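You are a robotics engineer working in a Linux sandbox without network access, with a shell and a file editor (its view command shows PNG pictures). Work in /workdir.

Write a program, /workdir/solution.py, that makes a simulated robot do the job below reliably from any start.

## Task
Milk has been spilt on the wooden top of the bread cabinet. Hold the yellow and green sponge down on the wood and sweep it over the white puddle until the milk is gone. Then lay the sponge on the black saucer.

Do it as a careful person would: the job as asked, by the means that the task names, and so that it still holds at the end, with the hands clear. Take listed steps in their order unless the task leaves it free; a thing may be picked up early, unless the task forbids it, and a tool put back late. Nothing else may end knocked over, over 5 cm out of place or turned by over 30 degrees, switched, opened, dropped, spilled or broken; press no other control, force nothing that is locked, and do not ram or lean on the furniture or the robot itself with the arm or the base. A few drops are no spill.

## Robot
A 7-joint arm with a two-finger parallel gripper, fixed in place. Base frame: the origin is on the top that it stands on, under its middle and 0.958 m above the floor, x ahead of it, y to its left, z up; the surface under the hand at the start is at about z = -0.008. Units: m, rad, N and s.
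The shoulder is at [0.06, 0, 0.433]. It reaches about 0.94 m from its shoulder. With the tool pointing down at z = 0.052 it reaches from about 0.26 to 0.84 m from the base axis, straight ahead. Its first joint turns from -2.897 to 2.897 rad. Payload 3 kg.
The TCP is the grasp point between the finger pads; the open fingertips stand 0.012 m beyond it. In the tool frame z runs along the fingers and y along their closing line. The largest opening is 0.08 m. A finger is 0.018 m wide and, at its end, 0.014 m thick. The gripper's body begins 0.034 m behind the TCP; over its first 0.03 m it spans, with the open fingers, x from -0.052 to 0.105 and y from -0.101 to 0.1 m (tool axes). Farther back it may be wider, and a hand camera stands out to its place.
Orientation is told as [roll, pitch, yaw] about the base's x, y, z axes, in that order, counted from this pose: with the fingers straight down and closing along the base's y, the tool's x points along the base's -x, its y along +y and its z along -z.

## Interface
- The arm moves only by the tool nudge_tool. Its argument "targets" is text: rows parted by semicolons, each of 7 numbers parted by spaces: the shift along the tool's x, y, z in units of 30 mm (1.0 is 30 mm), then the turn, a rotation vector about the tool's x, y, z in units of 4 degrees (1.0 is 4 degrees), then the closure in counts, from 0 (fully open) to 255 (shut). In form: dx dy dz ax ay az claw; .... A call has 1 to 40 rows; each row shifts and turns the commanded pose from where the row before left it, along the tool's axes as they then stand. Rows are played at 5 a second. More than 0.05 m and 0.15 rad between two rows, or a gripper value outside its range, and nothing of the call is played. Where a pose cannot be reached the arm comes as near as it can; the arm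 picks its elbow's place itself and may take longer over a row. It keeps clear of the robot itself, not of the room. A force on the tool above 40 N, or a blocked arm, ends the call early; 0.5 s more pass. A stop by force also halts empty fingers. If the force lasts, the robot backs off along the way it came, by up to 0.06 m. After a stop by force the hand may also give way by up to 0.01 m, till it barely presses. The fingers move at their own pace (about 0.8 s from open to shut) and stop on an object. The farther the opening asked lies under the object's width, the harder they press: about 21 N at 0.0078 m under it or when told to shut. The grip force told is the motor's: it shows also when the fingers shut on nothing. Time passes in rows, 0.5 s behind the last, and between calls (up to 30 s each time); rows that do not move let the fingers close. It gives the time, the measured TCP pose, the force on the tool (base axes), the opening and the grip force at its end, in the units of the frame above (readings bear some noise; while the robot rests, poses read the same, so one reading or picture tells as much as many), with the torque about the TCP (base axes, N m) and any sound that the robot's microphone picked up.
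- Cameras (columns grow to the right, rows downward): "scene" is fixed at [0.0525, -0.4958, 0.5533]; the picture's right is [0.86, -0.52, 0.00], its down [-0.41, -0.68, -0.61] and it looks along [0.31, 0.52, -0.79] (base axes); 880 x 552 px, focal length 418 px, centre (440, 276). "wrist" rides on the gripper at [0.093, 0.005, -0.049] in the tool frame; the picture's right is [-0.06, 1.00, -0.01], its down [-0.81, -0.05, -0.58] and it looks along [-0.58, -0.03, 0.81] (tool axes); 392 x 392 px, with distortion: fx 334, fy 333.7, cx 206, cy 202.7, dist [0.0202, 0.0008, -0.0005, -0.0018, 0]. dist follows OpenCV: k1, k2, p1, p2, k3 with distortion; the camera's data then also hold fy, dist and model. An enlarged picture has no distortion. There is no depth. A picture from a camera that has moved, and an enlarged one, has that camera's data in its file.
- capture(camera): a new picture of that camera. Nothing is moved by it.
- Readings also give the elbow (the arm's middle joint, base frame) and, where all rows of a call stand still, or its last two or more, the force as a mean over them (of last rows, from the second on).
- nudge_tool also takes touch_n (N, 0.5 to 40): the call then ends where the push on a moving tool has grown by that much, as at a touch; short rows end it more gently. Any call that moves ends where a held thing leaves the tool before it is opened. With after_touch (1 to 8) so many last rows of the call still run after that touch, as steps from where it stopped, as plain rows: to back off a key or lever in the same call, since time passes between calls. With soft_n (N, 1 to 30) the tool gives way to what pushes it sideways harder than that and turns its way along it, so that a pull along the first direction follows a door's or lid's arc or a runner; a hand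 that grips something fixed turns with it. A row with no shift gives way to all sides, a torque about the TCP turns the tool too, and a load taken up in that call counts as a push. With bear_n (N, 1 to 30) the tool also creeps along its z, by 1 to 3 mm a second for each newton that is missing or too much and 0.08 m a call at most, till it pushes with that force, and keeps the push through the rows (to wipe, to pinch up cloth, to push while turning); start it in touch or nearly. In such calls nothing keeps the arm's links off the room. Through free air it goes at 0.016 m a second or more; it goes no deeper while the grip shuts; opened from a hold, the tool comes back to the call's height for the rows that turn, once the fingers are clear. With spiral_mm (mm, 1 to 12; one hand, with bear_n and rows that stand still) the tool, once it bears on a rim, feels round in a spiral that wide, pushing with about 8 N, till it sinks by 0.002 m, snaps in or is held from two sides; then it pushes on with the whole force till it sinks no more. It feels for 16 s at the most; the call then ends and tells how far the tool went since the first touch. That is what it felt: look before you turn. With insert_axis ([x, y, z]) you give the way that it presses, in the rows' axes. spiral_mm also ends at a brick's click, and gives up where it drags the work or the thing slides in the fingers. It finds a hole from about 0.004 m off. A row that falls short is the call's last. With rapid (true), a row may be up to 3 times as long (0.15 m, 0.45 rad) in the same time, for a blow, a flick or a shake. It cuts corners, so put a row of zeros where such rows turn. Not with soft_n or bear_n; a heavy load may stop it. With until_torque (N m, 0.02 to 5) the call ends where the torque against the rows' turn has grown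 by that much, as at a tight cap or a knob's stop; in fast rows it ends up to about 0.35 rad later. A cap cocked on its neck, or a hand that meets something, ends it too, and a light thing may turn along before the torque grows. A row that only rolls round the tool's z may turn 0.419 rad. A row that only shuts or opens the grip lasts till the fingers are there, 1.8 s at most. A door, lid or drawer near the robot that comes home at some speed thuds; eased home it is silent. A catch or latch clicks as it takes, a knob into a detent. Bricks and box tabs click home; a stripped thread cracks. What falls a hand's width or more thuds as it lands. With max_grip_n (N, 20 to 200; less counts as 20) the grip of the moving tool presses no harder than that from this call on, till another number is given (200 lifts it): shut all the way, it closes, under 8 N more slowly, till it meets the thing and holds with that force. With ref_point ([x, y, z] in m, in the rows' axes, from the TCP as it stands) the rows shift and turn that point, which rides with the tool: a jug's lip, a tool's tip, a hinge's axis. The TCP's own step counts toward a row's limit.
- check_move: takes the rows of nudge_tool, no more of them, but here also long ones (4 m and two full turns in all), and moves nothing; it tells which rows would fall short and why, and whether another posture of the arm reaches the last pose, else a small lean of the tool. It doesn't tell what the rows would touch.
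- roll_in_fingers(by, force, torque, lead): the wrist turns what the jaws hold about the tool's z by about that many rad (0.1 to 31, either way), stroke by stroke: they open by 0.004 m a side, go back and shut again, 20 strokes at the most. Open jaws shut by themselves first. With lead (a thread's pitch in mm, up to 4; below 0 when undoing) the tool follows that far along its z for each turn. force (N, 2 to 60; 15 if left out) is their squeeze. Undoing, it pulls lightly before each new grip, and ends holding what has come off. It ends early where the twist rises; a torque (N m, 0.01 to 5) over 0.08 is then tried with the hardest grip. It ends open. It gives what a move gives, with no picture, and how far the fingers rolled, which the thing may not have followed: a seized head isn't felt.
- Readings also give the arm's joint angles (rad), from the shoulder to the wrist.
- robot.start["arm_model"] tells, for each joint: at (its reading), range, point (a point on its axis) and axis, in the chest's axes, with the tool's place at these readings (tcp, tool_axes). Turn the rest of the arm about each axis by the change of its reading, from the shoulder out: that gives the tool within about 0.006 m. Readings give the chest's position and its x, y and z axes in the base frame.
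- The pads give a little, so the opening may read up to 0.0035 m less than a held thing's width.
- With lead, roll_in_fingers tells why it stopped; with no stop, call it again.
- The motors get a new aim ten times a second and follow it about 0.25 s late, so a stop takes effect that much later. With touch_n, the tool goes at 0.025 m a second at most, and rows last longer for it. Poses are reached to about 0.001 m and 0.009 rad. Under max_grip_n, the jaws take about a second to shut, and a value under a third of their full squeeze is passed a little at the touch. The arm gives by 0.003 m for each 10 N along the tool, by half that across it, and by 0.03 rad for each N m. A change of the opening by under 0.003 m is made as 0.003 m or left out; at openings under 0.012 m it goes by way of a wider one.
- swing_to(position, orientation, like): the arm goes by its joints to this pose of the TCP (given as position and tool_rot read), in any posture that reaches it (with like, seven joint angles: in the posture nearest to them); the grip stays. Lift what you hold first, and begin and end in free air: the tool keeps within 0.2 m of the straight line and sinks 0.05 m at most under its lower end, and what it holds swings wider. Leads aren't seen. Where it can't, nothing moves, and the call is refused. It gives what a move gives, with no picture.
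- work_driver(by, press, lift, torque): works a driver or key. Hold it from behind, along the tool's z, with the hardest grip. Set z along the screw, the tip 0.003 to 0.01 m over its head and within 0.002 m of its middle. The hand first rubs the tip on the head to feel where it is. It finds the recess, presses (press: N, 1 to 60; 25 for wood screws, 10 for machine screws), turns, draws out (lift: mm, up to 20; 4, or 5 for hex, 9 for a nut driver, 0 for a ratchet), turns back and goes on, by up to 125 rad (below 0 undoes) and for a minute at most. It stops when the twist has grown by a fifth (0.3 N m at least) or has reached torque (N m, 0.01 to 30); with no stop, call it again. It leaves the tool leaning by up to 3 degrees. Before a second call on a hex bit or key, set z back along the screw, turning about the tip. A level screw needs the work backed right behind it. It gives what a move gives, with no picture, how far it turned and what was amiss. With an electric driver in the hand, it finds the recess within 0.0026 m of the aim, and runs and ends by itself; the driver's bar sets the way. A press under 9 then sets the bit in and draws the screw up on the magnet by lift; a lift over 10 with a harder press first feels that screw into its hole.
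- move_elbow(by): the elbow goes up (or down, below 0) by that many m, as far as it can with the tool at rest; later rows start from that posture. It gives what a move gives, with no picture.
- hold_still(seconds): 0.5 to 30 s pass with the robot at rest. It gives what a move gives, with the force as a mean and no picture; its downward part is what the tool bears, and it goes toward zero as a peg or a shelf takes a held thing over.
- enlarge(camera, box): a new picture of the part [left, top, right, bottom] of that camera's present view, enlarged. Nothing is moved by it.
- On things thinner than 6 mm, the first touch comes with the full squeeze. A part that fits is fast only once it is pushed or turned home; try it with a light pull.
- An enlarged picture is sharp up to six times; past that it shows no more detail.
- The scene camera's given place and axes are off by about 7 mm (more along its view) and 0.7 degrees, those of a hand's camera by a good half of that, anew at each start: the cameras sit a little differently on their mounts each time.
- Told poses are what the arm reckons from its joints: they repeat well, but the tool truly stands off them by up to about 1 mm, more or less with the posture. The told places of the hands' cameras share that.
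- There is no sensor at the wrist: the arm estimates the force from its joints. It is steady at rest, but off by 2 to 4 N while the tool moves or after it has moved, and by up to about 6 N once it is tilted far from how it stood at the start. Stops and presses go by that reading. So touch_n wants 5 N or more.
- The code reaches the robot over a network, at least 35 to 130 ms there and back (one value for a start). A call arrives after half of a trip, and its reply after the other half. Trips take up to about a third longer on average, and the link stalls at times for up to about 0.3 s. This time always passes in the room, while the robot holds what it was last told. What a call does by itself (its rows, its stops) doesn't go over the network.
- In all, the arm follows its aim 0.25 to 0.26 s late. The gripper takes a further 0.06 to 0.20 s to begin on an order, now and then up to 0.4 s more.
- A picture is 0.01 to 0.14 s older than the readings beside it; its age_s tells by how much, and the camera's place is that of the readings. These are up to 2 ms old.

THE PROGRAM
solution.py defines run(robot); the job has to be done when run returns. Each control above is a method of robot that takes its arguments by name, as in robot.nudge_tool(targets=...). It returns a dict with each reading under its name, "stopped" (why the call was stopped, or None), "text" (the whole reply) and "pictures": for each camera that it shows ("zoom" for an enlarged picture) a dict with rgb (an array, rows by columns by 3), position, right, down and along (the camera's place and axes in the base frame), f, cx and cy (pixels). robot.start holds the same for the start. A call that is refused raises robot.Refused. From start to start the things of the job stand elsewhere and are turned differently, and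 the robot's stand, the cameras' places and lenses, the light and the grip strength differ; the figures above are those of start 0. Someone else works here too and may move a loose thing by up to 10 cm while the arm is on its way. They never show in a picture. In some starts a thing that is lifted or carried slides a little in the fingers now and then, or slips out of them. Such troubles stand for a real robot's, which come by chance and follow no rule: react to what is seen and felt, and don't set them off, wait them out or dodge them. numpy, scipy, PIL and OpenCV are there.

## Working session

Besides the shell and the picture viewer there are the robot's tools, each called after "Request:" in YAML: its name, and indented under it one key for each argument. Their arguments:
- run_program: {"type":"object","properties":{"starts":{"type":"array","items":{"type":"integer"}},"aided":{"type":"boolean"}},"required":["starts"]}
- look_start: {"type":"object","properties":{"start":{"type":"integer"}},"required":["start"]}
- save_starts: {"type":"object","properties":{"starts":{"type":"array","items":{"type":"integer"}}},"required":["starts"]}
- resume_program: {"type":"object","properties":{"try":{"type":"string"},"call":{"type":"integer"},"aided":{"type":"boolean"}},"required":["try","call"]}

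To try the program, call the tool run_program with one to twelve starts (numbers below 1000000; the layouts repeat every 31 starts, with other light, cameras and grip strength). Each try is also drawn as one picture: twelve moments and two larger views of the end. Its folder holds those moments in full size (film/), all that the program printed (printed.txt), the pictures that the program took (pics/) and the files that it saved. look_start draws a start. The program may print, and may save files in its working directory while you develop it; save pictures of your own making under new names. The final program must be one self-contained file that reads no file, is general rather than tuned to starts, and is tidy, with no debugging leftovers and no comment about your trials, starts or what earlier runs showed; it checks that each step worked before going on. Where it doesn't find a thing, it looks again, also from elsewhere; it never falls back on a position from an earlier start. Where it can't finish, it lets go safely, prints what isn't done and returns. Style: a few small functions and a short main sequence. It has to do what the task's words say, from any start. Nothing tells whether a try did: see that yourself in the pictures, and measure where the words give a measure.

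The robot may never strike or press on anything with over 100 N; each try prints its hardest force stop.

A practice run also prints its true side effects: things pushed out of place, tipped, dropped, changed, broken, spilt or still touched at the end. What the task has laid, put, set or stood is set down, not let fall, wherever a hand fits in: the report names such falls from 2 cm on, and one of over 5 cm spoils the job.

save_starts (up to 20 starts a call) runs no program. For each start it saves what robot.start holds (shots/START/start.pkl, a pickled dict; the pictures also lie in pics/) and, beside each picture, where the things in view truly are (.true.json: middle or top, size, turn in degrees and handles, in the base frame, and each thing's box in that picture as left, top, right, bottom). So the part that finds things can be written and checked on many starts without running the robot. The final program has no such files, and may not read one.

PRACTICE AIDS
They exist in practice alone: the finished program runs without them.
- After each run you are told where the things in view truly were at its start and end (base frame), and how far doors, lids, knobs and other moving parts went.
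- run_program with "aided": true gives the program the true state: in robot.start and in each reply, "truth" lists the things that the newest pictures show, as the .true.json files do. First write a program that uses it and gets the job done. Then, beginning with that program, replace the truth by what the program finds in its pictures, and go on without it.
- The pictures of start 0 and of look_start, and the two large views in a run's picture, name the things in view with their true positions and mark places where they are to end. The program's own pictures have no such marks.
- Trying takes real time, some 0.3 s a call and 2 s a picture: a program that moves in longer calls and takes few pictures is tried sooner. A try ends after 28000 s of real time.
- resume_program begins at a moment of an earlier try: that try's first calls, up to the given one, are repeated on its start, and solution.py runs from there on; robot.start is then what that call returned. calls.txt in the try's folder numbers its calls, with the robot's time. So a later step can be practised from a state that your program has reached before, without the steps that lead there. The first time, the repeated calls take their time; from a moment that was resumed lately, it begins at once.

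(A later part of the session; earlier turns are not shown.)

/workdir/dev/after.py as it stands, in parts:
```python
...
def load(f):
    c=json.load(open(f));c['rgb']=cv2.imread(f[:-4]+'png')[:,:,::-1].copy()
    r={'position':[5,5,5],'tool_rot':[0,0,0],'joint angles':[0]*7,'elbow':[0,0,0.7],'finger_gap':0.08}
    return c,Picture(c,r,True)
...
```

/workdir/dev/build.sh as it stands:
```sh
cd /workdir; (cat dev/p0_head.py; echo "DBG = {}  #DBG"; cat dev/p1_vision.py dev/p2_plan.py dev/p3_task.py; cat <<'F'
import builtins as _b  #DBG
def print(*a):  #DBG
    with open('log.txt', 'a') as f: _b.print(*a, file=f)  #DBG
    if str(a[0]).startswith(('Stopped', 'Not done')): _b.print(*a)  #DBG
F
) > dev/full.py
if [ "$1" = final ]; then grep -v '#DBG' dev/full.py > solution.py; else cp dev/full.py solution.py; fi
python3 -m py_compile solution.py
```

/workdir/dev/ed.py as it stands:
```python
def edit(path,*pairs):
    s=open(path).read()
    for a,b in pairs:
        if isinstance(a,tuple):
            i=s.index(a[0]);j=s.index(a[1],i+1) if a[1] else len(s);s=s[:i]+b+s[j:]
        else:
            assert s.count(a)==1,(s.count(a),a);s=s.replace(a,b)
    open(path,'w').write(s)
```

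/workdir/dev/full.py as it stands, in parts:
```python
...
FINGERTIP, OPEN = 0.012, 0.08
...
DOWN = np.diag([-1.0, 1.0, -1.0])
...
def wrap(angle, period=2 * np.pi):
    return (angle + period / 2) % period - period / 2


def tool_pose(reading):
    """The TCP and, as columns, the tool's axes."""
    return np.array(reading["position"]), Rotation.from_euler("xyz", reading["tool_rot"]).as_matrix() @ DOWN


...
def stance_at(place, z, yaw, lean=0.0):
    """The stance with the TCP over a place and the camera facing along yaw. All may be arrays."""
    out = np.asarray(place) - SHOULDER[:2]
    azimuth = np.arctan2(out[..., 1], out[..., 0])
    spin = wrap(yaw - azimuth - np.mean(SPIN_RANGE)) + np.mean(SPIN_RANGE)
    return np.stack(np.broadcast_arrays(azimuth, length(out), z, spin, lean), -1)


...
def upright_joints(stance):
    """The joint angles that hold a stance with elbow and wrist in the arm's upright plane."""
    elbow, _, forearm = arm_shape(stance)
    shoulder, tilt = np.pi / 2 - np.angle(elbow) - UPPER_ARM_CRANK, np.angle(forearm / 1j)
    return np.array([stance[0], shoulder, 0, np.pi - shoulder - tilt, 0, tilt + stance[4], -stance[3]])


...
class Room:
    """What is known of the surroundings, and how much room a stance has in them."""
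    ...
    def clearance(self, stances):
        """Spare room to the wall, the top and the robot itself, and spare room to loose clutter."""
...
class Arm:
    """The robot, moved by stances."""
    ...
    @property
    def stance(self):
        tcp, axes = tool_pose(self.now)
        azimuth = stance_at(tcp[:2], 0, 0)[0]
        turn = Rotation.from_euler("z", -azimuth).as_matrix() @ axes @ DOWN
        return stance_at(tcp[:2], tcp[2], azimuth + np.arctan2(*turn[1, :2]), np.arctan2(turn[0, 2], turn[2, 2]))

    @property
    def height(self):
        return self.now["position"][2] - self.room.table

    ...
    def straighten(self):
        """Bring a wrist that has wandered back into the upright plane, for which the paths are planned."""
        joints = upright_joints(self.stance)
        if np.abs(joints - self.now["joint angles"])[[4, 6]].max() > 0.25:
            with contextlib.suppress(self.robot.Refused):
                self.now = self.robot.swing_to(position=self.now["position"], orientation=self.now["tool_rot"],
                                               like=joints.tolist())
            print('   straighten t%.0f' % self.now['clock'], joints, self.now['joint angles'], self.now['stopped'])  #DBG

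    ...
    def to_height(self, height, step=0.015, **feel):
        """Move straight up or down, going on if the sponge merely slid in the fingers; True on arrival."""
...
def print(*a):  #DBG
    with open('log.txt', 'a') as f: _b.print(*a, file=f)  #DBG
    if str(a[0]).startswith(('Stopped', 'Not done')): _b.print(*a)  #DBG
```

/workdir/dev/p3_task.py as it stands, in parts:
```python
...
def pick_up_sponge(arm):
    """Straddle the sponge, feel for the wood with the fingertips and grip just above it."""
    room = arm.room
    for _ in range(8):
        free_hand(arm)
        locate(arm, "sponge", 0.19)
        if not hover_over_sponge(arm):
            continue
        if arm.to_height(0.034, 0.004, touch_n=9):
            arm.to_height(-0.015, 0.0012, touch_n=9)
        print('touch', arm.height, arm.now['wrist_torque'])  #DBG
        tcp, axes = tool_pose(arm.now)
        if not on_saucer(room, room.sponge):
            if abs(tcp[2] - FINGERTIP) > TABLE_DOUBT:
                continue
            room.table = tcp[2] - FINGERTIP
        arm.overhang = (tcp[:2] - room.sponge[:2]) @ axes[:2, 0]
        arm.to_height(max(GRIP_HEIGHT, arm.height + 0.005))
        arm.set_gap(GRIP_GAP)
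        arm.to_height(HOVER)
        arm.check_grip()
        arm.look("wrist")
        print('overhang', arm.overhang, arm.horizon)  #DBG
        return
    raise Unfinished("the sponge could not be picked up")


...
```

Request:
run_program:
  starts: [32551,856718,476070,791310,961346,256066,662322,55777,918229,162419,118090,380754]

```text
start 32551: the program ran to its end; ended at 189 s after 109 calls; force stops 0; side effects: none; picture: runs/034_start32551/film.png
truly, at the start (base frame, m): sponge middle [0.231, 0.205, 0.006]; saucer middle [0.361, 0.172, 0.001], turned 168.0 degrees
truly, at the end (base frame, m): sponge middle [0.37, 0.173, 0.019]; saucer middle [0.361, 0.172, 0.001], turned 168.0 degrees

start 856718: the program ran to its end; ended at 121 s after 72 calls; force stops 0; side effects: none; picture: runs/034_start856718/film.png
truly, at the start (base frame, m): sponge middle [0.044, 0.294, 0.009]; saucer middle [0.304, 0.137, 0.004], turned -20.0 degrees
truly, at the end (base frame, m): sponge middle [0.303, 0.136, 0.02]; saucer middle [0.304, 0.137, 0.004], turned -20.0 degrees

start 476070: the program ran to its end; ended at 121 s after 92 calls; force stops 0; side effects: none; picture: runs/034_start476070/film.png
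truly, at the start (base frame, m): sponge middle [0.261, 0.113, 0.012]; saucer middle [0.213, 0.273, 0.006], turned 150.0 degrees
truly, at the end (base frame, m): sponge middle [0.211, 0.276, 0.023]; saucer middle [0.213, 0.273, 0.006], turned 150.0 degrees

start 791310: the program ran to its end; ended at 102 s after 68 calls; force stops 0; side effects: none; picture: runs/034_start791310/film.png
truly, at the start (base frame, m): sponge middle [0.333, -0.013, 0.009]; saucer middle [0.322, 0.281, 0.004], turned -64.0 degrees; bread roll middle [0.825, 0.171, 0.02]
truly, at the end (base frame, m): sponge middle [0.325, 0.279, 0.02]; saucer middle [0.322, 0.281, 0.004], turned -64.0 degrees
truly, parts that move: utensil drawer slides from 0 (shut) to 340 (open) mm: 0 at the start, 0 to 0 on the way, 0 at the end; order pad drawer slides from 0 (shut) to 340 (open) mm: 0 at the start, 0 to 0 on the way, 0 at the end

start 961346: the program ran to its end; ended at 90 s after 58 calls; force stops 0; side effects: none; picture: runs/034_start961346/film.png
truly, at the start (base frame, m): sponge middle [0.299, 0.112, 0.011]; saucer middle [0.225, 0.492, 0.005], turned 152.0 degrees
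truly, at the end (base frame, m): sponge middle [0.225, 0.496, 0.022]; saucer middle [0.225, 0.492, 0.005], turned 152.0 degrees; bread roll middle [0.505, 0.761, 0.022]

start 256066: the program ran to its end; ended at 93 s after 61 calls; force stops 0; side effects: none; picture: runs/034_start256066/film.png
truly, at the start (base frame, m): sponge middle [0.255, -0.147, 0.011]; saucer middle [0.468, -0.13, 0.006], turned -161.0 degrees
truly, at the end (base frame, m): sponge middle [0.47, -0.128, 0.023]; saucer middle [0.468, -0.13, 0.006], turned -161.0 degrees
truly, parts that move: utensil drawer slides from 0 (shut) to 340 (open) mm: 51 at the start, 51 to 51 on the way, 51 at the end; order pad drawer slides from 0 (shut) to 340 (open) mm: 0 at the start, 0 to 0 on the way, 0 at the end

start 662322: the program ran to its end; ended at 87 s after 56 calls; force stops 0; side effects: none; picture: runs/034_start662322/film.png
truly, at the start (base frame, m): sponge middle [0.308, 0.024, 0.013]; saucer middle [0.502, 0.344, 0.008], turned -63.0 degrees
truly, at the end (base frame, m): sponge middle [0.504, 0.346, 0.024]; saucer middle [0.502, 0.344, 0.008], turned -63.0 degrees; bread roll middle [0.827, 0.427, 0.025]
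truly, parts that move: utensil drawer slides from 0 (shut) to 340 (open) mm: 52.3 at the start, 52.3 to 52.3 on the way, 52.3 at the end; order pad drawer slides from 0 (shut) to 340 (open) mm: 0 at the start, 0 to 0 on the way, 0 at the end

start 55777: the program ran to its end; ended at 86 s after 53 calls; force stops 0; side effects: none; picture: runs/034_start55777/film.png
truly, at the start (base frame, m): sponge middle [0.28, 0.054, 0.007]; saucer middle [0.145, 0.316, 0.002], turned 131.0 degrees; bread roll middle [0.631, 0.194, 0.019]; roll basket middle [0.687, 0.174, 0.026], turned -20.0 degrees; bread roll middle [0.739, 0.155, 0.019]
truly, at the end (base frame, m): sponge middle [0.148, 0.326, 0.02]; saucer middle [0.145, 0.316, 0.002], turned 131.0 degrees
truly, parts that move: utensil drawer slides from 0 (shut) to 340 (open) mm: 0 at the start, 0 to 0 on the way, 0 at the end; order pad drawer slides from 0 (shut) to 340 (open) mm: 0 at the start, 0 to 0 on the way, 0 at the end

start 918229: the program ran to its end; ended at 83 s after 53 calls; force stops 0; side effects: none; picture: runs/034_start918229/film.png
truly, at the start (base frame, m): sponge middle [0.224, -0.213, 0.016]; saucer middle [0.637, -0.128, 0.01], turned -34.0 degrees
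truly, at the end (base frame, m): sponge middle [0.644, -0.127, 0.028]; saucer middle [0.637, -0.128, 0.01], turned -34.0 degrees; bread roll middle [0.883, -0.415, 0.027]
truly, parts that move: utensil drawer slides from 0 (shut) to 340 (open) mm: 49.9 at the start, 49.9 to 49.9 on the way, 49.9 at the end; order pad drawer slides from 0 (shut) to 340 (open) mm: 0 at the start, 0 to 0 on the way, 0 at the end

start 162419: the program ran to its end; ended at 87 s after 54 calls; force stops 0; side effects: none; picture: runs/034_start162419/film.png
truly, at the start (base frame, m): sponge middle [0.261, -0.133, 0.015]; saucer middle [0.334, 0.21, 0.01], turned -3.0 degrees
truly, at the end (base frame, m): sponge middle [0.336, 0.218, 0.027]; saucer middle [0.334, 0.21, 0.01], turned -3.0 degrees
truly, parts that move: utensil drawer slides from 0 (shut) to 340 (open) mm: 38.7 at the start, 38.7 to 38.7 on the way, 38.7 at the end

start 118090: the program ran to its end; ended at 95 s after 60 calls; force stops 0; side effects: none; picture: runs/034_start118090/film.png
truly, at the start (base frame, m): sponge middle [0.201, 0.348, 0.016]; saucer middle [0.486, 0.319, 0.011], turned -32.0 degrees
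truly, at the end (base frame, m): sponge middle [0.484, 0.317, 0.027]; saucer middle [0.486, 0.319, 0.011], turned -32.0 degrees
truly, parts that move: utensil drawer slides from 0 (shut) to 340 (open) mm: 0 at the start, 0 to 0 on the way, 0 at the end; order pad drawer slides from 0 (shut) to 340 (open) mm: 0 at the start, 0 to 0 on the way, 0 at the end

start 380754: the program ran to its end; ended at 130 s after 87 calls; force stops 0; side effects: none; picture: runs/034_start380754/film.png
truly, at the start (base frame, m): sponge middle [0.022, -0.195, 0.015]; saucer middle [0.44, 0.009, 0.01], turned 16.0 degrees; bread roll middle [0.587, -0.52, 0.026]; roll basket middle [0.602, -0.468, 0.034], turned -106.0 degrees; bread roll middle [0.619, -0.41, 0.026]
truly, at the end (base frame, m): sponge middle [0.443, 0.013, 0.027]; saucer middle [0.44, 0.009, 0.01], turned 16.0 degrees
truly, parts that move: utensil drawer slides from 0 (shut) to 340 (open) mm: 0 at the start, 0 to 0 on the way, 0 at the end; order pad drawer slides from 0 (shut) to 340 (open) mm: 0 at the start, 0 to 0 on the way, 0 at the end
```

```bash
cd /workdir; python3 dev/sum.py 033; python3 dev/sum.py 034; python3 dev/drags.py 033;  python3 dev/drags.py 034
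```

```text
262591 pu sa(0.77) wall(0.266>0.304,0.012) sp h T3 o10 W(l0. f0.052 c0.063) d0 sa(0.94) sa(0.88)
367311 pu sa(0.88) wall(0.455>0.507,0.013) sp h h T5 o12 W(l0. f0.052 c1.) d0 sa(0.95) sa(0.91)
541508 pu sa(0.88) wall(0.456>0.459,0.012) sp h T5 o3 W(l0. f0.052 c1.) d0 sa(0.89) MOVED sa(0.88) MOVED sa(0.89) MOVED sa(0.83)
635861 pu sa(0.86) sp NOAP DRAG sp h h T11 o5 W(l0. f0.052 c0.068) d5 d0 sa(0.92) sa(0.89)
665444 pu sa(0.81) sp h h T6 o11 W(l0. f0.052 c0.034) d0 sa(0.90) MOVED sa(0.90) MOVED sa(0.88) MOVED sa(0.70)
704469 pu sa(0.79) wall(0.475>0.485,0.012) sp! sp chk NOAP DRAG sp chk h T10 o3 W(l0. f0.052 c1.) d0 sa(0.91) sa(0.87)
754692 pu sa(0.85) wall(0.451>0.458,0.011) sp h h T6 o10 W(l0. f0.052 c1.) d0 sa(0.85) sa(0.85)
756608 pu sa(0.85) wall(0.451>0.464,0.012) sp h T5 o11 W(l0. f0.052 c1.) d0 sa(0.91) sa(0.89)
810860 pu sa(0.88) sp NOAP DRAG sp h T12 o6 W(l0. f0.052 c0.068) d0 sa(0.79) sa(0.87)
857921 pu sa(0.88) wall(0.291>0.290,0.012) sp h! FORCE T3 LEFT LEFT o15 W(l0. f0.052 c0.068) d0 sa(0.88) sa(0.89)
940012 pu sa(0.85) sp h h T7 o5 W(l0.05 f0.003 c1.) d16 d0 sa(0.91) sa(0.92) sa(0.82)
960468 chk chk chk chk chk chk chk chk chk chk NOAP pu chk chk chk chk chk chk chk chk chk chk NOAP sa(0.77) chk chk chk chk chk chk chk chk chk chk NOAP wall(0.479>0.479,0.029) chk chk chk chk chk chk chk chk chk chk NOAP wall(0.479>0.479,0.029) chk chk chk chk chk chk chk chk chk chk NOAP sp chk chk chk chk chk chk chk NOAP chk chk chk chk chk chk chk chk chk chk NOAP NOAP
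32551 pu sa(0.89) sp NOAP DRAG sp h h h sp h T2 o4 W(l0.05 f0.014 c0.068) d184 d0 sa(0.82) sa(0.83)
55777 pu sa(0.89) sp h T7 o1 W(l0. f0.052 c0.034) d0 sa(0.85) sa(0.84)
118090 pu! pu sa(0.91) sp h! T13 o8 W(l0. f0.052 c1.) d0 sa(0.91) sa(0.90)
162419 pu sa(0.91) sp h T12 o-1 W(l0. f0.052 c0.067) d0 sa(0.89) sa(0.89)
256066 pu sa(0.86) wall(0.468>0.471,0.012) sp h T11 o1 W(l0. f0.052 c0.068) d0 sa(0.88) sa(0.83)
380754 pu sa(0.87) sp NOAP DRAG sp h h T14 o8 W(l0. f0.052 c0.068) d0 sa(0.68) sa(0.83)
476070 pu! pu! pu sa(0.85) wall(0.316>0.326,0.011) sp h T10 o4 W(l0. f0.052 c1.) d0 sa(0.84) sa(0.82)
662322 pu sa(0.83) wall(0.451>0.455,0.011) sp h T10 o4 W(l0. f0.052 c1.) d0 sa(0.88) sa(0.85)
791310 pu! pu sa(0.87) wall(0.434>0.449,0.012) sp h h T5 o13 W(l0. f0.052 c0.058) d0 sa(0.85) sa(0.87)
856718 pu sa(0.90) sp h h T6 o9 W(l0.05 f0.011 c1.) d291 d0 sa(0.90) sa(0.81)
918229 pu sa(0.90) sp h! T13 o3 W(l0. f0.052 c1.) d0 sa(0.82) sa(0.85)
961346 pu sa(0.86) wall(0.315>0.317,0.011) sp h T9 o3 W(l0. f0.052 c0.068) d0 sa(0.90) sa(0.85)
033_start635861 lean 0.10 spin  1.59 twist -0.00 | way-az  0.82 way-long  0.79 | plan 50 turn  0.00 | got  48 side  -1 turn -0.02 w [0.06]| z 29 5.8 Fxy 1.6 Fz -1.7
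033_start704469 lean 0.20 spin  0.56 twist -1.57 | way-az -0.99 way-long -1.55 | plan 50 turn  0.00 | got  49 side  -0 turn -0.24 w [0.06]| z 27 7.9 Fxy 2.1 Fz -1.4
033_start810860 lean 0.30 spin  1.06 twist -0.00 | way-az -0.96 way-long -0.45 | plan 80 turn  0.00 | got  80 side   1 turn -0.03 w [0.06]| z 25 9.1 Fxy 1.8 Fz 1.4
034_start32551 lean 0.20 spin  2.38 twist  0.00 | way-az -1.36 way-long  0.97 | plan 46 turn -1.20 | got  18 side  -8 turn -1.18 w [0.06]| z 20 10.0 Fxy 1.9 Fz 1.4
034_start380754 lean 0.30 spin  3.43 twist -0.25 | way-az  1.30 way-long -0.81 | plan 120 turn  0.30 | got 118 side  -5 turn  0.13 w [0.06]| z 29 8.1 Fxy 3.3 Fz -0.1
```

```bash
cd /workdir; head -24 runs/033_start960468/log.txt | cut -c1-260; head -3 runs/033_start960468/looks.txt | cut -c1-500
```

```text
   route [ 2.205  0.443  0.252 -2.205  0.   ] [ 1.519  0.463  0.234 -1.729  0.   ] firm -0.051 -0.051 0.044 loose 1.000 True
   check 39  10, 11, 12, 13, 14, 15, 16, 17, 18 (row 3: joint 2, 7 at its end (1 is at the shoulder); short by 0.011 m and 0.07 rad; another posture of the arm reaches the last pose)
   route [ 2.205  0.443  0.252 -2.205  0.   ] [ 1.538  0.481  0.247 -1.83   0.   ] firm -0.051 -0.051 0.024 loose 1.000 True
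   check 38  9, 10, 11, 12, 13, 14, 15, 16, 18 (row 3: joint 2, 7 at its end (1 is at the shoulder); short by 0.022 m and 0.105 rad; another posture of the arm reaches the last pose)
   route [ 2.205  0.443  0.252 -2.205  0.   ] [ 1.46   0.441  0.235 -1.479  0.   ] firm -0.051 -0.051 0.080 loose 1.000 True
   check 37 15, 16, 19, 20, 25, 26, 27, 28, 29 (row 3: joint 2, 7 at its end (1 is at the shoulder); short by 0.043 m and 0.122 rad; no clear posture reaches the last pose from here)
   route [ 2.205  0.443  0.252 -2.205  0.   ] [ 1.483  0.468  0.225 -1.639  0.   ] firm -0.051 -0.051 0.062 loose 1.000 True
   check 39 9, 10, 11, 12, 13, 14, 15, 16, 17, 18 (row 3: joint 7 at its end (1 is at the shoulder); short by 0.009 m and 0.052 rad; another posture of the arm reaches the last pose)
   route [ 2.205  0.443  0.252 -2.205  0.   ] [ 1.452  0.416  0.246 -1.249  0.   ] firm -0.051 -0.051 0.089 loose 1.000 True
   check 39 12, 13, 14, 15, 16, 17, 18, 19, 20, 21 (row 3: joint 7 at its end (1 is at the shoulder); short by 0.013 m and 0.07 rad; another posture of the arm reaches the last pose)
   route [ 2.205  0.443  0.252 -2.205  0.   ] [ 1.462  0.413  0.234 -1.366  0.   ] firm -0.051 -0.051 0.085 loose 1.000 True
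   check 38  10, 11, 12, 13, 14, 15, 16, 17, 18 (row 3: joint 2, 7 at its end (1 is at the shoulder); short by 0.037 m and 0.14 rad; another posture of the arm reaches the last pose)
   route [ 2.205  0.443  0.252 -2.205  0.   ] [ 1.473  0.417  0.259 -1.422  0.   ] firm -0.051 -0.051 0.092 loose 1.000 True
   check 35 , 7, 8, 9, 10, 11, 12, 13, 14, 15, 16 (row 3: joint 7 at its end (1 is at the shoulder); short by 0.019 m and 0.122 rad; another posture of the arm reaches the last pose)
   route [ 2.205  0.443  0.252 -2.205  0.   ] [ 1.498  0.428  0.238 -1.747  0.   ] firm -0.051 -0.051 0.041 loose 1.000 True
   check 40 9, 10, 11, 12, 13, 14, 15, 16, 17, 18 (row 3: joint 7 at its end (1 is at the shoulder); short by 0.032 m and 0.122 rad; another posture of the arm reaches the last pose)
   route [ 2.205  0.443  0.252 -2.205  0.   ] [ 1.559  0.467  0.256 -1.768  0.084] firm -0.051 -0.051 0.036 loose 1.000 True
   check 37  13, 14, 15, 16, 19, 25, 26, 27, 28 (row 3: joint 2, 7 at its end (1 is at the shoulder); short by 0.044 m and 0.14 rad; no clear posture reaches the last pose from here)
   route [ 2.205  0.443  0.252 -2.205  0.   ] [ 1.481  0.471  0.258 -1.563  0.   ] firm -0.051 -0.051 0.077 loose 1.000 True
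   check 39 9, 10, 11, 12, 13, 14, 15, 16, 17, 18 (row 3: joint 7 at its end (1 is at the shoulder); short by 0.012 m and 0.087 rad; another posture of the arm reaches the last pose)
   no approach 2000 10
   wall [-0.782  0.624] 0.47918224920033936 1
locate puddle [0.222 0.46 ] -> [0.224 0.443] 
clutter 0 inf
["wrist", [-0.2945, 0.3608, 0.302], {"position": [-0.2028, 0.357, 0.2517], "tool_rot": [0.0, 0.0, 0.0], "joint angles": [0.639, 0.632, 1.494, 2.517, -0.935, 0.822, -3.424], "elbow": [0.165, 0.18, 0.6841], "finger_gap": 0.0801}, Infinity, 0.0]
["wrist", [-0.2945, 0.3608, 0.302], {"position": [-0.2028, 0.357, 0.2517], "tool_rot": [0.0, 0.0, 0.0], "joint angles": [0.639, 0.632, 1.494, 2.517, -0.935, 0.822, -3.424], "elbow": [0.165, 0.18, 0.6841], "finger_gap": 0.0801}, Infinity, 0.0]
["wrist", [-0.2945, 0.3608, 0.302], {"position": [-0.2028, 0.357, 0.2517], "tool_rot": [0.0, 0.0, 0.0], "joint angles": [0.639, 0.632, 1.494, 2.517, -0.935, 0.822, -3.424], "elbow": [0.165, 0.18, 0.6841], "finger_gap": 0.0801}, Infinity, 0.0]
```

```bash
cd /workdir && head -50 runs/033_start857921/log.txt | cut -c1-260; ls runs/033_start857921/pics | grep png
```

```text
   route [ 0.238  0.502  0.264 -0.24   0.   ] [-0.249  0.432  0.276 -0.221  0.006] firm 0.023 0.023 0.097 loose 1.000 True
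  t3 7 {} [-0.252  0.432  0.276 -0.22   0.   ] F [1.9, 0.4, -1.4] g 0.08 0.0 q [-0.  -0.1 -0.2  2.6 -0.   0.6  0.2]  []
   wall [0.085 0.996] 0.29062515598704924 2
locate puddle [ 0.544 -0.152] -> [ 0.539 -0.148] 
clutter 41 0.2908066641229577
   route [-0.252  0.432  0.276 -0.22   0.   ] [ 0.22   0.313  0.201 -0.44   0.178] firm 0.096 0.044 0.044 loose 1.000 True
  t5 7 {} [ 0.222  0.312  0.201 -0.439  0.178] F [-0.5, 1.0, -2.6] g 0.08 0.1 q [ 0.2 -0.1  0.   2.9  0.   0.5  0.4]  []
   wall [0.085 0.996] 0.29062515598704924 2
locate saucer [0.374 0.046] -> [0.37  0.054] [0.88  0.37  0.054 0.888 0.995 0.92 ]
   route [ 0.222  0.312  0.201 -0.439  0.178] [0.367 0.407 0.217 1.028 0.   ] firm 0.042 0.020 0.020 loose 1.000 True
  t8 8 {} [0.292 0.359 0.209 0.282 0.101] F [0.4, 0.9, -2.6] g 0.08 0.1 q [ 0.3 -0.   0.   2.8  0.   0.5 -0.3]  []
  t10 8 {} [ 0.367  0.407  0.216  1.029 -0.004] F [-0.3, -0.6, -1.5] g 0.08 0.1 q [ 0.3  0.   0.1  2.7 -0.   0.4 -1. ]  []
   wall [0.085 0.996] 0.29030463083897773 3
measured 0.29062515598704924 0.29030463083897773 0.011928481304832504
   route [ 0.367  0.407  0.216  1.029 -0.004] [-1.215  0.287  0.136  1.069  0.135] firm 0.020 0.020 0.021 loose 0.068 True
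  t14 17 {} [-1.218  0.285  0.137  1.065  0.132] F [-0.6, 1.1, -0.7] g 0.08 0.0 q [-0.6  0.2 -0.4  2.9  0.5  0.2 -1.4]  []
   wall [0.085 0.996] 0.29030463083897773 3
locate sponge [ 0.153 -0.251] -> [ 0.15  -0.254  1.773  0.06 ] 
   route [-1.218  0.285  0.137  1.065  0.132] [-1.232  0.275  0.06   3.005  0.   ] firm 0.018 0.017 0.030 loose 0.068 True
   straighten t16 [-1.218  0.144  0.     2.959  0.     0.171 -1.065] [-1.197, 0.143, -0.014, 2.96, 0.019, 0.168, -1.082] None
  t19 9 {} [-1.224  0.279  0.098  2.016  0.072] F [-0.1, -0.7, -0.9] g 0.08 0.0 q [-1.2  0.3 -0.1  2.9 -0.4 -0.1 -1.7]  []
   straighten t20 [-1.224  0.341  0.     2.954  0.    -0.082 -2.016] [-1.216, 0.34, -0.024, 2.953, -0.066, -0.08, -1.962] None
  t22 9 {} [-1.232  0.275  0.059  3.01   0.002] F [1.4, -0.2, -0.9] g 0.08 0.1 q [-1.   0.6 -0.3  2.9 -0.5 -0.4 -2.6]  []
hover None
  t24 7 {'touch_n': 9} [-1.233  0.275  0.034  3.008  0.   ] F [-0.3, 0.3, -1.6] g 0.08 0.0 q [-1.   0.7 -0.2  2.9 -0.4 -0.4 -2.7]  []
  t31 42 {'touch_n': 9} [-1.23   0.276  0.003  3.005 -0.002] F [-1.2, 0.4, -2.0] g 0.08 0.0 q [-1.   0.8 -0.2  2.8 -0.4 -0.5 -2.6] stopped in row 30: the force on the tool passed its limit at 40 N (the readings are from after the stop); the commanded pose is n
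touch 0.0026 [-0.08, -0.29, 0.2]
  t32 1 {} [-1.23   0.276  0.014  3.005 -0.005] F [0.0, 0.7, -0.8] g 0.08 0.1 q [-1.   0.8 -0.2  2.8 -0.4 -0.5 -2.6]  []
  gap 0.034 0.0342 9.3 [0.1, -0.6, 0.2]
  t35 3 {} [-1.23   0.275  0.029  3.005  0.   ] F [0.8, 0.5, -1.7] g 0.0353 8.3 q [-1.   0.7 -0.2  2.8 -0.4 -0.4 -2.6] stopped in row 2: the held thing left the tool; the commanded pose is now the measured one []
  t36 2 {} [-1.229  0.275  0.05   3.004  0.   ] F [0.6, 1.3, -2.1] g 0.0357 8.1 q [-1.   0.6 -0.3  2.9 -0.4 -0.4 -2.6] stopped in row 2: the held thing left the tool; the commanded pose is now the measured one []
   held 0.014966684478039255
overhang 0.014966684478039255 0.1440014431681284
   route [-1.229  0.275  0.05   3.004  0.   ] [-0.407  0.488  0.051  0.058  0.   ] firm 0.036 0.036 0.089 loose 0.068 True
   straighten t37 [-1.229  0.609  0.     2.902  0.    -0.369 -3.004] [-1.211, 0.609, -0.023, 2.901, -0.03, -0.368, -2.976] None
  t41 13 {} [-0.952  0.345  0.061  2.018  0.001] F [-0.8, 1.5, -1.5] g 0.0359 8.3 q [-1.   0.6  0.1  2.7  0.4 -0.2 -2.3]  []
   straighten t42 [-0.952  0.546  0.     2.749  0.    -0.153 -2.018] [-0.97, 0.553, 0.105, 2.733, 0.389, -0.152, -2.334] None
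  t45 13 {} [-0.683  0.417  0.062  1.046  0.004] F [0.7, -0.8, -2.2] g 0.0359 7.6 q [-0.5  0.6 -0.1  2.5  0.7  0.1 -1.6]  []
   straighten t47 [-0.683  0.581  0.     2.548  0.     0.017 -1.046] [-0.686, 0.581, 0.0, 2.548, -0.016, 0.017, -1.031] None
  t50 13 {} [-0.406  0.487  0.05   0.066  0.002] F [0.3, 0.7, -1.5] g 0.0359 8.3 q [-0.3  0.7 -0.1  2.3  0.3  0.2 -0.3]  []
wipe [-0.407  0.488  0.014  0.058  0.   ] [0.052 0.068]
  t51 2 {} [-0.406  0.487  0.026  0.057  0.   ] F [-0.8, 0.1, -2.4] g 0.0359 8.5 q [-0.3  0.8 -0.1  2.3  0.3  0.1 -0.3]  []
  t53 16 {'touch_n': 5} [-0.406  0.487  0.015  0.057  0.   ] F [0.4, 1.1, 1.9] g 0.0359 8.7 q [-0.3  0.8 -0.   2.2  0.3  0.1 -0.3] stopped in row 8: the force on the tool changed by as much as was asked; the commanded pose now lies on the row's line, as far al
  t57 17 {'bear_n': 5} [-0.401  0.489  0.01   0.054 -0.005] F [2.1, 4.2, 6.4] g 0.0363 9.3 q [-0.3  0.8 -0.   2.2  0.3  0.1 -0.3]  []
  t61 18 {'bear_n': 5} [-0.409  0.475  0.01   0.065  0.001] F [1.1, 5.2, 5.4] g 0.0363 9.4 q [-0.3  0.8 -0.   2.3  0.3  0.1 -0.3]  []
  t66 19 {'bear_n': 5} [-0.405  0.501  0.01   0.054  0.   ] F [1.8, 4.7, 4.7] g 0.0363 10.1 q [-0.3  0.8 -0.   2.2  0.3  0.1 -0.3]  []
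  t70 18 {'bear_n': 5} [-0.407  0.488  0.01   0.056  0.   ] F [1.8, 5.9, 5.5] g 0.0363 9.7 q [-0.3  0.8 -0.   2.2  0.3  0.1 -0.3]  []
  t74 18 {'bear_n': 5} [-0.41   0.474  0.01   0.066  0.002] F [2.4, 4.8, 5.9] g 0.0363 9.0 q [-0.3  0.8 -0.   2.3  0.3  0.1 -0.3]  []
  t78 19 {'bear_n': 5} [-0.405  0.502  0.009  0.052 -0.002] F [1.8, 5.7, 4.6] g 0.0363 9.5 q [-0.3  0.8 -0.   2.2  0.3  0.1 -0.3]  []
  t80 3 {} [-0.41   0.5    0.048  0.056 -0.   ] F [-0.9, 0.5, -2.9] g 0.0359 8.3 q [-0.3  0.7 -0.1  2.3  0.3  0.2 -0.3]  []
000_scene.png
000_wrist.png
003_wrist.png
007_wrist.png
011_wrist.png
015_wrist.png
023_wrist.png
032_wrist.png
059_wrist.png
063_wrist.png
066_wrist.png
080_wrist.png
```

Request:
save_starts:
  starts: [20,21,22,23,24,25,26,27,28,29,30,960468]

```text
shots/20: start.pkl, pics/000_scene.true.json, pics/000_wrist.true.json
shots/21: start.pkl, pics/000_scene.true.json, pics/000_wrist.true.json
shots/22: start.pkl, pics/000_scene.true.json, pics/000_wrist.true.json
shots/23: start.pkl, pics/000_scene.true.json, pics/000_wrist.true.json
shots/24: start.pkl, pics/000_scene.true.json, pics/000_wrist.true.json
shots/25: start.pkl, pics/000_scene.true.json, pics/000_wrist.true.json
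shots/26: start.pkl, pics/000_scene.true.json, pics/000_wrist.true.json
shots/27: start.pkl, pics/000_scene.true.json, pics/000_wrist.true.json
shots/28: start.pkl, pics/000_scene.true.json, pics/000_wrist.true.json
shots/29: start.pkl, pics/000_scene.true.json, pics/000_wrist.true.json
shots/30: start.pkl, pics/000_scene.true.json, pics/000_wrist.true.json
shots/960468: start.pkl, pics/000_scene.true.json, pics/000_wrist.true.json
```

```bash
cd /workdir && python3 - <<'E'
import pickle,os,numpy as np
for i in sorted(int(x) for x in os.listdir('shots')):
    if i>30 and i<1000: continue
    d=pickle.load(open(f'shots/{i}/start.pkl','rb'))
    p=d['position'];print(i,'az %.2f r %.2f z %.2f'%(np.arctan2(p[1],p[0]-.06),np.hypot(p[1],p[0]-.06),p[2]),d['tool_rot'],np.round(d['joint angles'],2))
print([j['range'] for j in d['arm_model']['joints']] if 'joints' in d['arm_model'] else d['arm_model'])
E
head -12 runs/032_start26/calls.txt; sed -n 17,26p runs/033_start857921/calls.txt
```

```text
0 az -0.70 r 0.44 z 0.29 [0.0, 0.0, 0.0] [-0.69 -0.08 -0.01  2.57 -0.    0.65 -0.7 ]
1 az 0.00 r 0.35 z 0.23 [0.0, 0.0, 0.0] [ 0.   -0.14  0.    2.88  0.    0.4   0.  ]
2 az 1.14 r 0.38 z 0.21 [0.002, -0.002, 0.0] [ 1.12  0.01  0.02  2.79 -0.    0.34  1.14]
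3 az 1.02 r 0.44 z 0.25 [0.0, 0.0, 0.0] [1.02 0.02 0.   2.6  0.   0.52 1.02]
4 az 1.21 r 0.39 z 0.26 [0.0, 0.0, 0.0] [ 1.17 -0.14  0.05  2.77  0.02  0.52  1.2 ]
5 az 0.81 r 0.44 z 0.21 [0.0, 0.0, 0.0] [ 0.8   0.13  0.    2.6  -0.    0.42  0.81]
6 az 0.14 r 0.46 z 0.23 [0.0, 0.0, 0.0] [0.13 0.1  0.   2.55 0.   0.49 0.14]
7 az 1.24 r 0.39 z 0.22 [0.0, 0.0, -0.002] [ 1.18 -0.02  0.06  2.77  0.    0.39  1.23]
8 az -0.30 r 0.50 z 0.23 [0.0, 0.002, 0.0] [-0.27  0.21 -0.02  2.4   0.01  0.54 -0.3 ]
9 az -1.08 r 0.40 z 0.23 [0.0, 0.0, 0.0] [-1.07 -0.04 -0.01  2.73  0.    0.45 -1.08]
10 az 0.26 r 0.43 z 0.25 [0.0, 0.0, 0.0] [ 0.25 -0.02  0.01  2.64  0.    0.52  0.26]
11 az -0.00 r 0.43 z 0.29 [0.0, 0.0, 0.0] [ 0.1  -0.12 -0.11  2.63 -0.02  0.63  0.01]
12 az -0.81 r 0.39 z 0.29 [0.0, 0.0, 0.0] [-0.8  -0.22 -0.01  2.74 -0.    0.63 -0.81]
13 az -0.45 r 0.41 z 0.29 [0.0, 0.0, 0.0] [-0.45 -0.16 -0.01  2.68 -0.    0.62 -0.45]
14 az 0.59 r 0.51 z 0.29 [0.0, 0.0, 0.002] [ 0.59  0.1  -0.    2.35  0.    0.69  0.58]
15 az 1.00 r 0.45 z 0.29 [0.0, 0.0, 0.002] [ 0.95 -0.07  0.06  2.55  0.    0.66  1.  ]
16 az -1.10 r 0.46 z 0.29 [0.0, -0.001, -0.002] [-1.09 -0.05 -0.01  2.53  0.    0.66 -1.09]
17 az -0.20 r 0.50 z 0.27 [0.0, 0.0, 0.0] [-0.6   0.14  0.39  2.39 -0.09  0.62 -0.13]
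18 az 0.06 r 0.49 z 0.31 [0.0, 0.0, 0.0] [-0.4   0.02  0.46  2.41 -0.01  0.72  0.06]
19 az -1.57 r 0.48 z 0.28 [-0.002, 0.0, -0.002] [-1.56  0.03 -0.    2.47  0.    0.64 -1.57]
20 az -0.56 r 0.43 z 0.23 [0.0, 0.0, 0.0] [-0.55  0.04 -0.01  2.62  0.    0.48 -0.56]
21 az -0.02 r 0.50 z 0.23 [0.0, 0.0, 0.0] [-0.02  0.21  0.    2.4   0.    0.53 -0.02]
22 az 1.05 r 0.45 z 0.22 [0.0, 0.0, 0.002] [1.05 0.13 0.   2.56 0.   0.46 1.05]
23 az 0.42 r 0.38 z 0.21 [0.0, 0.0, 0.0] [0.42 0.   0.   2.78 0.   0.36 0.42]
24 az -1.73 r 0.54 z 0.23 [0.0, 0.0, 0.0] [-1.71  0.29 -0.02  2.26  0.01  0.59 -1.74]
25 az 0.81 r 0.44 z 0.24 [0.0, 0.0, 0.0] [0.81 0.06 0.   2.58 0.   0.5  0.81]
26 az 0.80 r 0.46 z 0.30 [0.0, 0.0, 0.0] [ 0.78 -0.06  0.02  2.52  0.    0.68  0.8 ]
27 az -0.48 r 0.39 z 0.31 [0.0, 0.0, 0.0] [-0.42 -0.28 -0.06  2.74 -0.03  0.69 -0.46]
28 az 1.23 r 0.39 z 0.24 [0.002, 0.0, 0.002] [ 1.17 -0.07  0.07  2.77  0.01  0.44  1.22]
29 az -0.77 r 0.44 z 0.28 [0.0, 0.0, 0.0] [-0.74 -0.06 -0.02  2.59 -0.    0.61 -0.77]
30 az -0.31 r 0.43 z 0.29 [0.0, 0.002, 0.0] [ 0.73 -0.22 -1.07  2.62 -0.31  0.66 -0.08]
960468 az 2.21 r 0.44 z 0.25 [0.0, 0.0, 0.0] [ 0.64  0.63  1.49  2.52 -0.94  0.82 -3.42]
{'at': [0.63827, 0.63251, 1.4933, 2.51607, -0.93602, 0.82205, -3.42399], 'range': [[-2.86234, 2.86234], [-1.72788, 1.72788], [-2.86234, 2.86234], [0.10472, 3.03687], [-2.86234, 2.86234], [-0.57596, 3.12414], [-3.64774, 2.07694]], 'point': [[0.06, 0.0, 0.0], [0.06, 0.0, 0.0], [0.21, 0.1113, 0.2549], [0.1652, 0.1804, 0.2511], [-0.1184, 0.3323, 0.0257], [-0.1184, 0.3323, 0.0257], [-0.2029, 0.3569, -0.0813]], 'axis': [[0.0, 0.0, 1.0], [-0.5958, 0.8031, 0.0], [0.4748, 0.3523, 0.8065], [-0.6919, -0.4169, 0.5894], [-0.7034, 0.2051, -0.6806], [-0.2792, -0.9602, -0.0009], [0.0, 0.0009, -1.0]], 'slides': [False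, False, False, False, False, False, False], 'tcp': [-0.2028, 0.357, -0.1813], 'tool_axes': [[-1.0, 0.0006, 0.0], [0.0006, 1.0, 0.0009], [0.0, 0.0009, -1.0]]}
1 0.8 s check_move
2 10.7 s nudge_tool
3 10.7 s capture
4 11.0 s check_move
5 14.2 s nudge_tool
6 17.6 s nudge_tool
7 17.7 s capture
8 17.9 s check_move
9 31.0 s nudge_tool
10 31.1 s capture
11 31.5 s check_move
12 34.0 s nudge_tool
17 20.0 s swing_to
18 22.4 s nudge_tool
19 22.4 s capture
20 24.5 s nudge_tool
21 30.9 s nudge_tool
22 31.7 s nudge_tool
23 33.1 s nudge_tool
24 34.2 s hold_still
25 34.9 s nudge_tool
26 35.8 s nudge_tool
```

View /workdir/runs/032_start26/film.png

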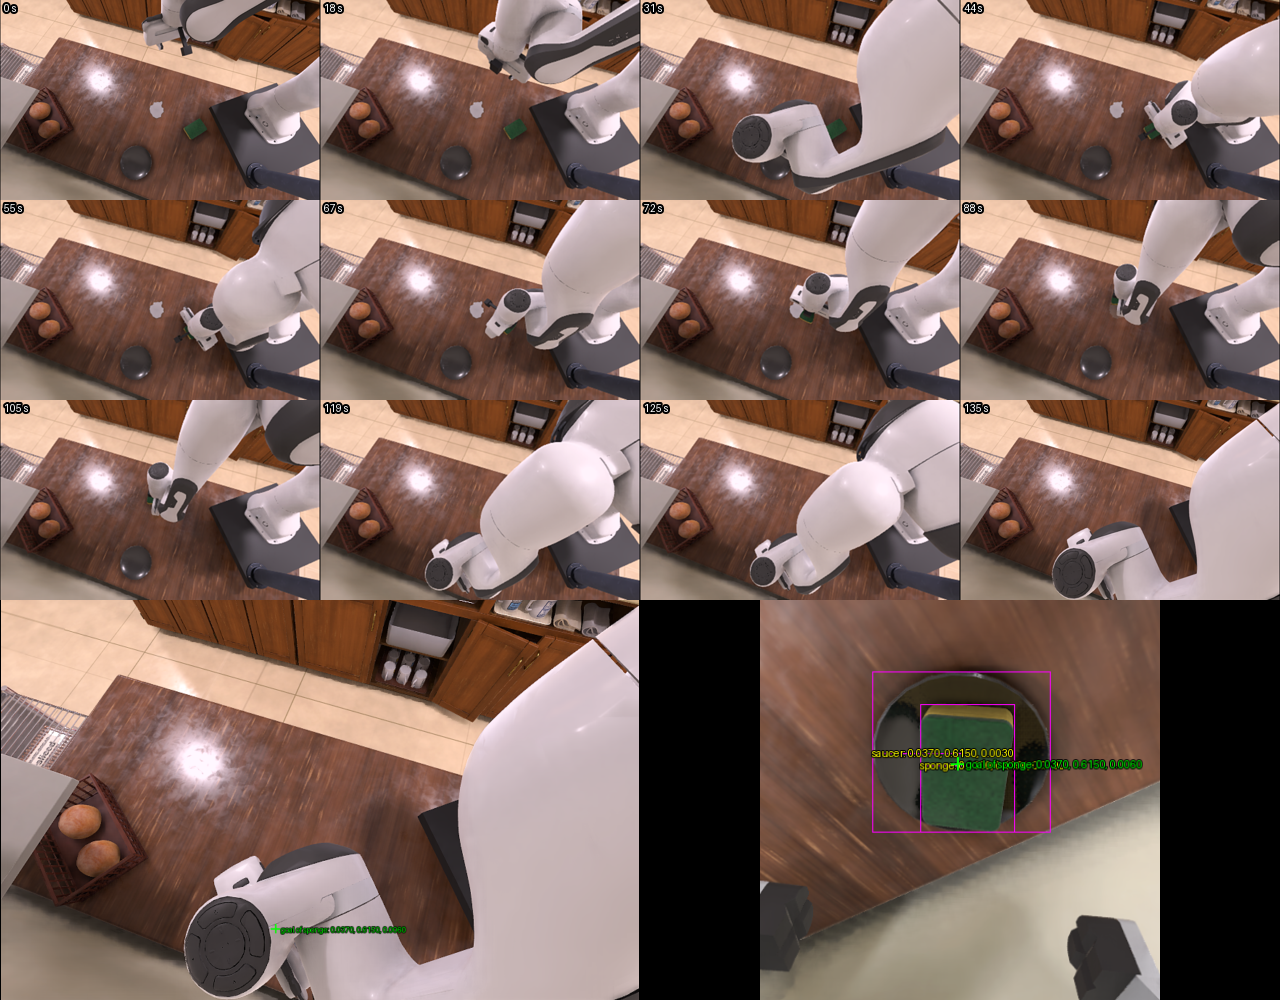

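```bash
cd /workdir && python3 - <<'E'
import sys; sys.path.insert(0,'dev')
from ed import edit
edit('dev/p2_plan.py',
 ('''    def stance(self):
        tcp, axes = tool_pose(self.now)
        azimuth = stance_at(tcp[:2], 0, 0)[0]
        turn = Rotation.from_euler("z", -azimuth).as_matrix() @ axes @ DOWN
        return stance_at(tcp[:2], tcp[2], azimuth + np.arctan2(*turn[1, :2]), np.arctan2(turn[0, 2], turn[2, 2]))
''','''    def stance(self):
        """The present stance; the wrist's joints tell which way round the hand has spun."""
        tcp, axes = tool_pose(self.now)
        azimuth, radius = stance_at(tcp[:2], 0, 0)[:2]
        turn = Rotation.from_euler("z", -azimuth).as_matrix() @ axes @ DOWN
        rolled = -sum(self.now["joint angles"][4::2])
        spin = rolled + wrap(np.arctan2(*turn[1, :2]) - rolled)
        return np.array([azimuth, radius, tcp[2], spin, np.arctan2(turn[0, 2], turn[2, 2])])
'''),
 ('''        joints = upright_joints(self.stance)
        if np.abs(joints - self.now["joint angles"])[[4, 6]].max() > 0.25:
''','''        joints, (spare, _) = upright_joints(self.stance), self.room.clearance(self.stance)
        if np.abs(joints - self.now["joint angles"])[[4, 6]].max() > 0.25 and spare > -0.005:
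'''))
E
sh dev/build.sh; python3 -c "
import random;random.seed(7)
for L in ([26]*10+[25]*5+[28]*5,[2]*4+[5]*4+[21]*4+[3]*4+[8]*4,[16]*4+[19]*4+[29]*4+[24]*4+[0]*4): print([31*random.randrange(100,32000)+k for k in L])"
cat > dev/touchtest.py <<'E'
def run(robot):
    arm=Arm.__new__(Arm);arm.robot,arm.now,arm.room,arm.gap=robot,robot.start,Room(),OPEN
    first=True
    for push in (9,20):
      for step in (0.0012,0.0006):
        for k in range(6):
            arm.to_height(0.011+0.0003*k,0.004)
            arm.to_height(-0.003,step,touch_n=push)
            n=arm.now
            _b.print(push,step,n['position'][2],n['ft_force'][2],(n['stopped'] or '')[15:75])
            if first: _b.print(n['text']);first=False
    arm.to_height(0.08)
E
cat dev/full.py dev/touchtest.py > solution.py
```

```text
[332067, 965955, 156359, 404173, 664325, 52168, 76689, 837367, 547455, 98730, 374567, 595101, 62025, 927204, 518562, 221213, 41196, 90424, 443607, 427890]
[74061, 247568, 95234, 562838, 434315, 63121, 843019, 577473, 128857, 965547, 229886, 643705, 640432, 595296, 965777, 65940, 589318, 597905, 406046, 53452]
[227680, 50422, 568556, 875146, 138372, 297278, 428873, 149625, 552356, 122758, 583046, 316477, 572222, 832126, 695881, 186706, 107756, 593867, 583327, 652085]
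```

Request:
resume_program:
  try: "033_start857921"
  call: 20

```text
start 857921: the program ran to its end; ended at 152 s after 49 calls; force stops 0; side effects: none; picture: runs/036_start857921/film.png
truly, at the start (base frame, m): sponge middle [0.149, -0.252, 0.006]; saucer middle [0.368, 0.053, 0.001], turned 130.0 degrees
truly, at the end (base frame, m): sponge middle [0.149, -0.252, 0.006]; saucer middle [0.368, 0.053, 0.001], turned 130.0 degrees; utensil drawer middle [0.194, -0.272, -0.198], slid to 0.0619 (shut 0.0, open 0.34)
truly, parts that move: utensil drawer slides from 0 (shut) to 340 (open) mm: 61.9 at the start, 61.9 to 61.9 on the way, 61.9 at the end
 much as was asked; t
clock: 29.1
position: [0.1517, -0.2596, 0.0025]
tool_rot: [0.001, 0.0, 1.775]
ft_force: [1.0, 1.0, 0.2]
wrist_torque: [-0.03, 0.24, 0.13]
finger_gap: 0.08
grip_force: 0.0
joint angles: [-1.04, 0.836, -0.227, 2.777, -0.361, -0.485, -2.646]
elbow: [0.1901, -0.2579, 0.5851]
joints allow a turn about the tool's z of: [5.76, -1.396]
chest position: [0.0001, -0.0001, 0.433]
chest axes: [[1.0, 0.0, 0.0], [0.0, 1.0, 0.0], [0.0, 0.0, 1.0]]
stopped in row 11: the force on the tool changed by as much as was asked; the commanded pose now lies on the row's line, as far along as the tool got
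9 0.0012 0.0026 0.4 11: the force on the tool changed by as much as was asked; t
9 0.0012 0.0027 0.3 10: the force on the tool changed by as much as was asked; t
9 0.0012 0.0026 0.8 11: the force on the tool changed by as much as was asked; t
9 0.0012 0.0026 -0.6 11: the force on the tool changed by as much as was asked; t
9 0.0012 0.0026 -1.6 11: the force on the tool changed by as much as was asked; t
9 0.0006 0.0025 -1.5 18: the force on the tool changed by as much as was asked; t
9 0.0006 0.0025 -1.6 20: the force on the tool changed by as much as was asked; t
9 0.0006 0.0024 -1.3 17: the force on the tool changed by as much as was asked; t
9 0.0006 0.0027 -1.2 22: the force on the tool changed by as much as was asked; t
9 0.0006 0.0024 -0.6 21: the force on the tool changed by as much as was asked; t
9 0.0006 0.0027 -1.0 19: the force on the tool changed by as much as was asked; t
20 0.0012 0.0024 -1.5 12: the force on the tool changed by as much as was asked; t
20 0.0012 0.0026 -3.4 12: the force on the tool changed by as much as was asked; t
20 0.0012 0.0023 -0.3 13: the force on the tool changed by as much as was asked; t
20 0.0012 0.0025 5.1 13: the force on the tool changed by as much as was asked; t
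20 0.0012 0.0026 -2.9 13: the force on the tool changed by as much as was asked; t
20 0.0012 0.0024 -2.3 13: the force on the tool changed by as much as was asked; t
20 0.0006 0.0026 -0.7 24: the force on the tool changed by as much as was asked; t
20 0.0006 0.0024 -3.1 24: the force on the tool changed by as much as was asked; t
20 0.0006 0.0026 -2.0 24: the force on the tool changed by as much as was asked; t
20 0.0006 0.0027 0.1 25: the force on the tool changed by as much as was asked; t
20 0.0006 0.0027 -0.8 25: the force on the tool changed by as much as was asked; t
20 0.0006 0.0026 -0.9 26: the force on the tool changed by as much as was asked; t
```

```bash
cd /workdir && sed -i 's/arm.to_height(-0.015, 0.0012, touch_n=9)/arm.to_height(-0.015, 0.0008, touch_n=9)/' dev/p3_task.py && sh dev/build.sh && grep -n "0.0008" solution.py
```

```text
852:            arm.to_height(-0.015, 0.0008, touch_n=9)
```

Request:
save_starts:
  starts: [332067,965955,156359,404173,664325,52168,76689,837367,547455,98730,374567,595101,62025,927204,518562,221213,41196,90424,443607,427890]

```text
shots/332067: start.pkl, pics/000_scene.true.json, pics/000_wrist.true.json
shots/965955: start.pkl, pics/000_scene.true.json, pics/000_wrist.true.json
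shots/156359: start.pkl, pics/000_scene.true.json, pics/000_wrist.true.json
shots/404173: start.pkl, pics/000_scene.true.json, pics/000_wrist.true.json
shots/664325: start.pkl, pics/000_scene.true.json, pics/000_wrist.true.json
shots/52168: start.pkl, pics/000_scene.true.json, pics/000_wrist.true.json
shots/76689: start.pkl, pics/000_scene.true.json, pics/000_wrist.true.json
shots/837367: start.pkl, pics/000_scene.true.json, pics/000_wrist.true.json
shots/547455: start.pkl, pics/000_scene.true.json, pics/000_wrist.true.json
shots/98730: start.pkl, pics/000_scene.true.json, pics/000_wrist.true.json
shots/374567: start.pkl, pics/000_scene.true.json, pics/000_wrist.true.json
shots/595101: start.pkl, pics/000_scene.true.json, pics/000_wrist.true.json
shots/62025: start.pkl, pics/000_scene.true.json, pics/000_wrist.true.json
shots/927204: start.pkl, pics/000_scene.true.json, pics/000_wrist.true.json
shots/518562: start.pkl, pics/000_scene.true.json, pics/000_wrist.true.json
shots/221213: start.pkl, pics/000_scene.true.json, pics/000_wrist.true.json
shots/41196: start.pkl, pics/000_scene.true.json, pics/000_wrist.true.json
shots/90424: start.pkl, pics/000_scene.true.json, pics/000_wrist.true.json
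shots/443607: start.pkl, pics/000_scene.true.json, pics/000_wrist.true.json
shots/427890: start.pkl, pics/000_scene.true.json, pics/000_wrist.true.json
```

Request:
save_starts:
  starts: [74061,247568,95234,562838,434315,63121,843019,577473,128857,965547,229886,643705,640432,595296,965777,65940,589318,597905,406046,53452]

```text
shots/74061: start.pkl, pics/000_scene.true.json, pics/000_wrist.true.json
shots/247568: start.pkl, pics/000_scene.true.json, pics/000_wrist.true.json
shots/95234: start.pkl, pics/000_scene.true.json, pics/000_wrist.true.json
shots/562838: start.pkl, pics/000_scene.true.json, pics/000_wrist.true.json
shots/434315: start.pkl, pics/000_scene.true.json, pics/000_wrist.true.json
shots/63121: start.pkl, pics/000_scene.true.json, pics/000_wrist.true.json
shots/843019: start.pkl, pics/000_scene.true.json, pics/000_wrist.true.json
shots/577473: start.pkl, pics/000_scene.true.json, pics/000_wrist.true.json
shots/128857: start.pkl, pics/000_scene.true.json, pics/000_wrist.true.json
shots/965547: start.pkl, pics/000_scene.true.json, pics/000_wrist.true.json
shots/229886: start.pkl, pics/000_scene.true.json, pics/000_wrist.true.json
shots/643705: start.pkl, pics/000_scene.true.json, pics/000_wrist.true.json
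shots/640432: start.pkl, pics/000_scene.true.json, pics/000_wrist.true.json
shots/595296: start.pkl, pics/000_scene.true.json, pics/000_wrist.true.json
shots/965777: start.pkl, pics/000_scene.true.json, pics/000_wrist.true.json
shots/65940: start.pkl, pics/000_scene.true.json, pics/000_wrist.true.json
shots/589318: start.pkl, pics/000_scene.true.json, pics/000_wrist.true.json
shots/597905: start.pkl, pics/000_scene.true.json, pics/000_wrist.true.json
shots/406046: start.pkl, pics/000_scene.true.json, pics/000_wrist.true.json
shots/53452: start.pkl, pics/000_scene.true.json, pics/000_wrist.true.json
```

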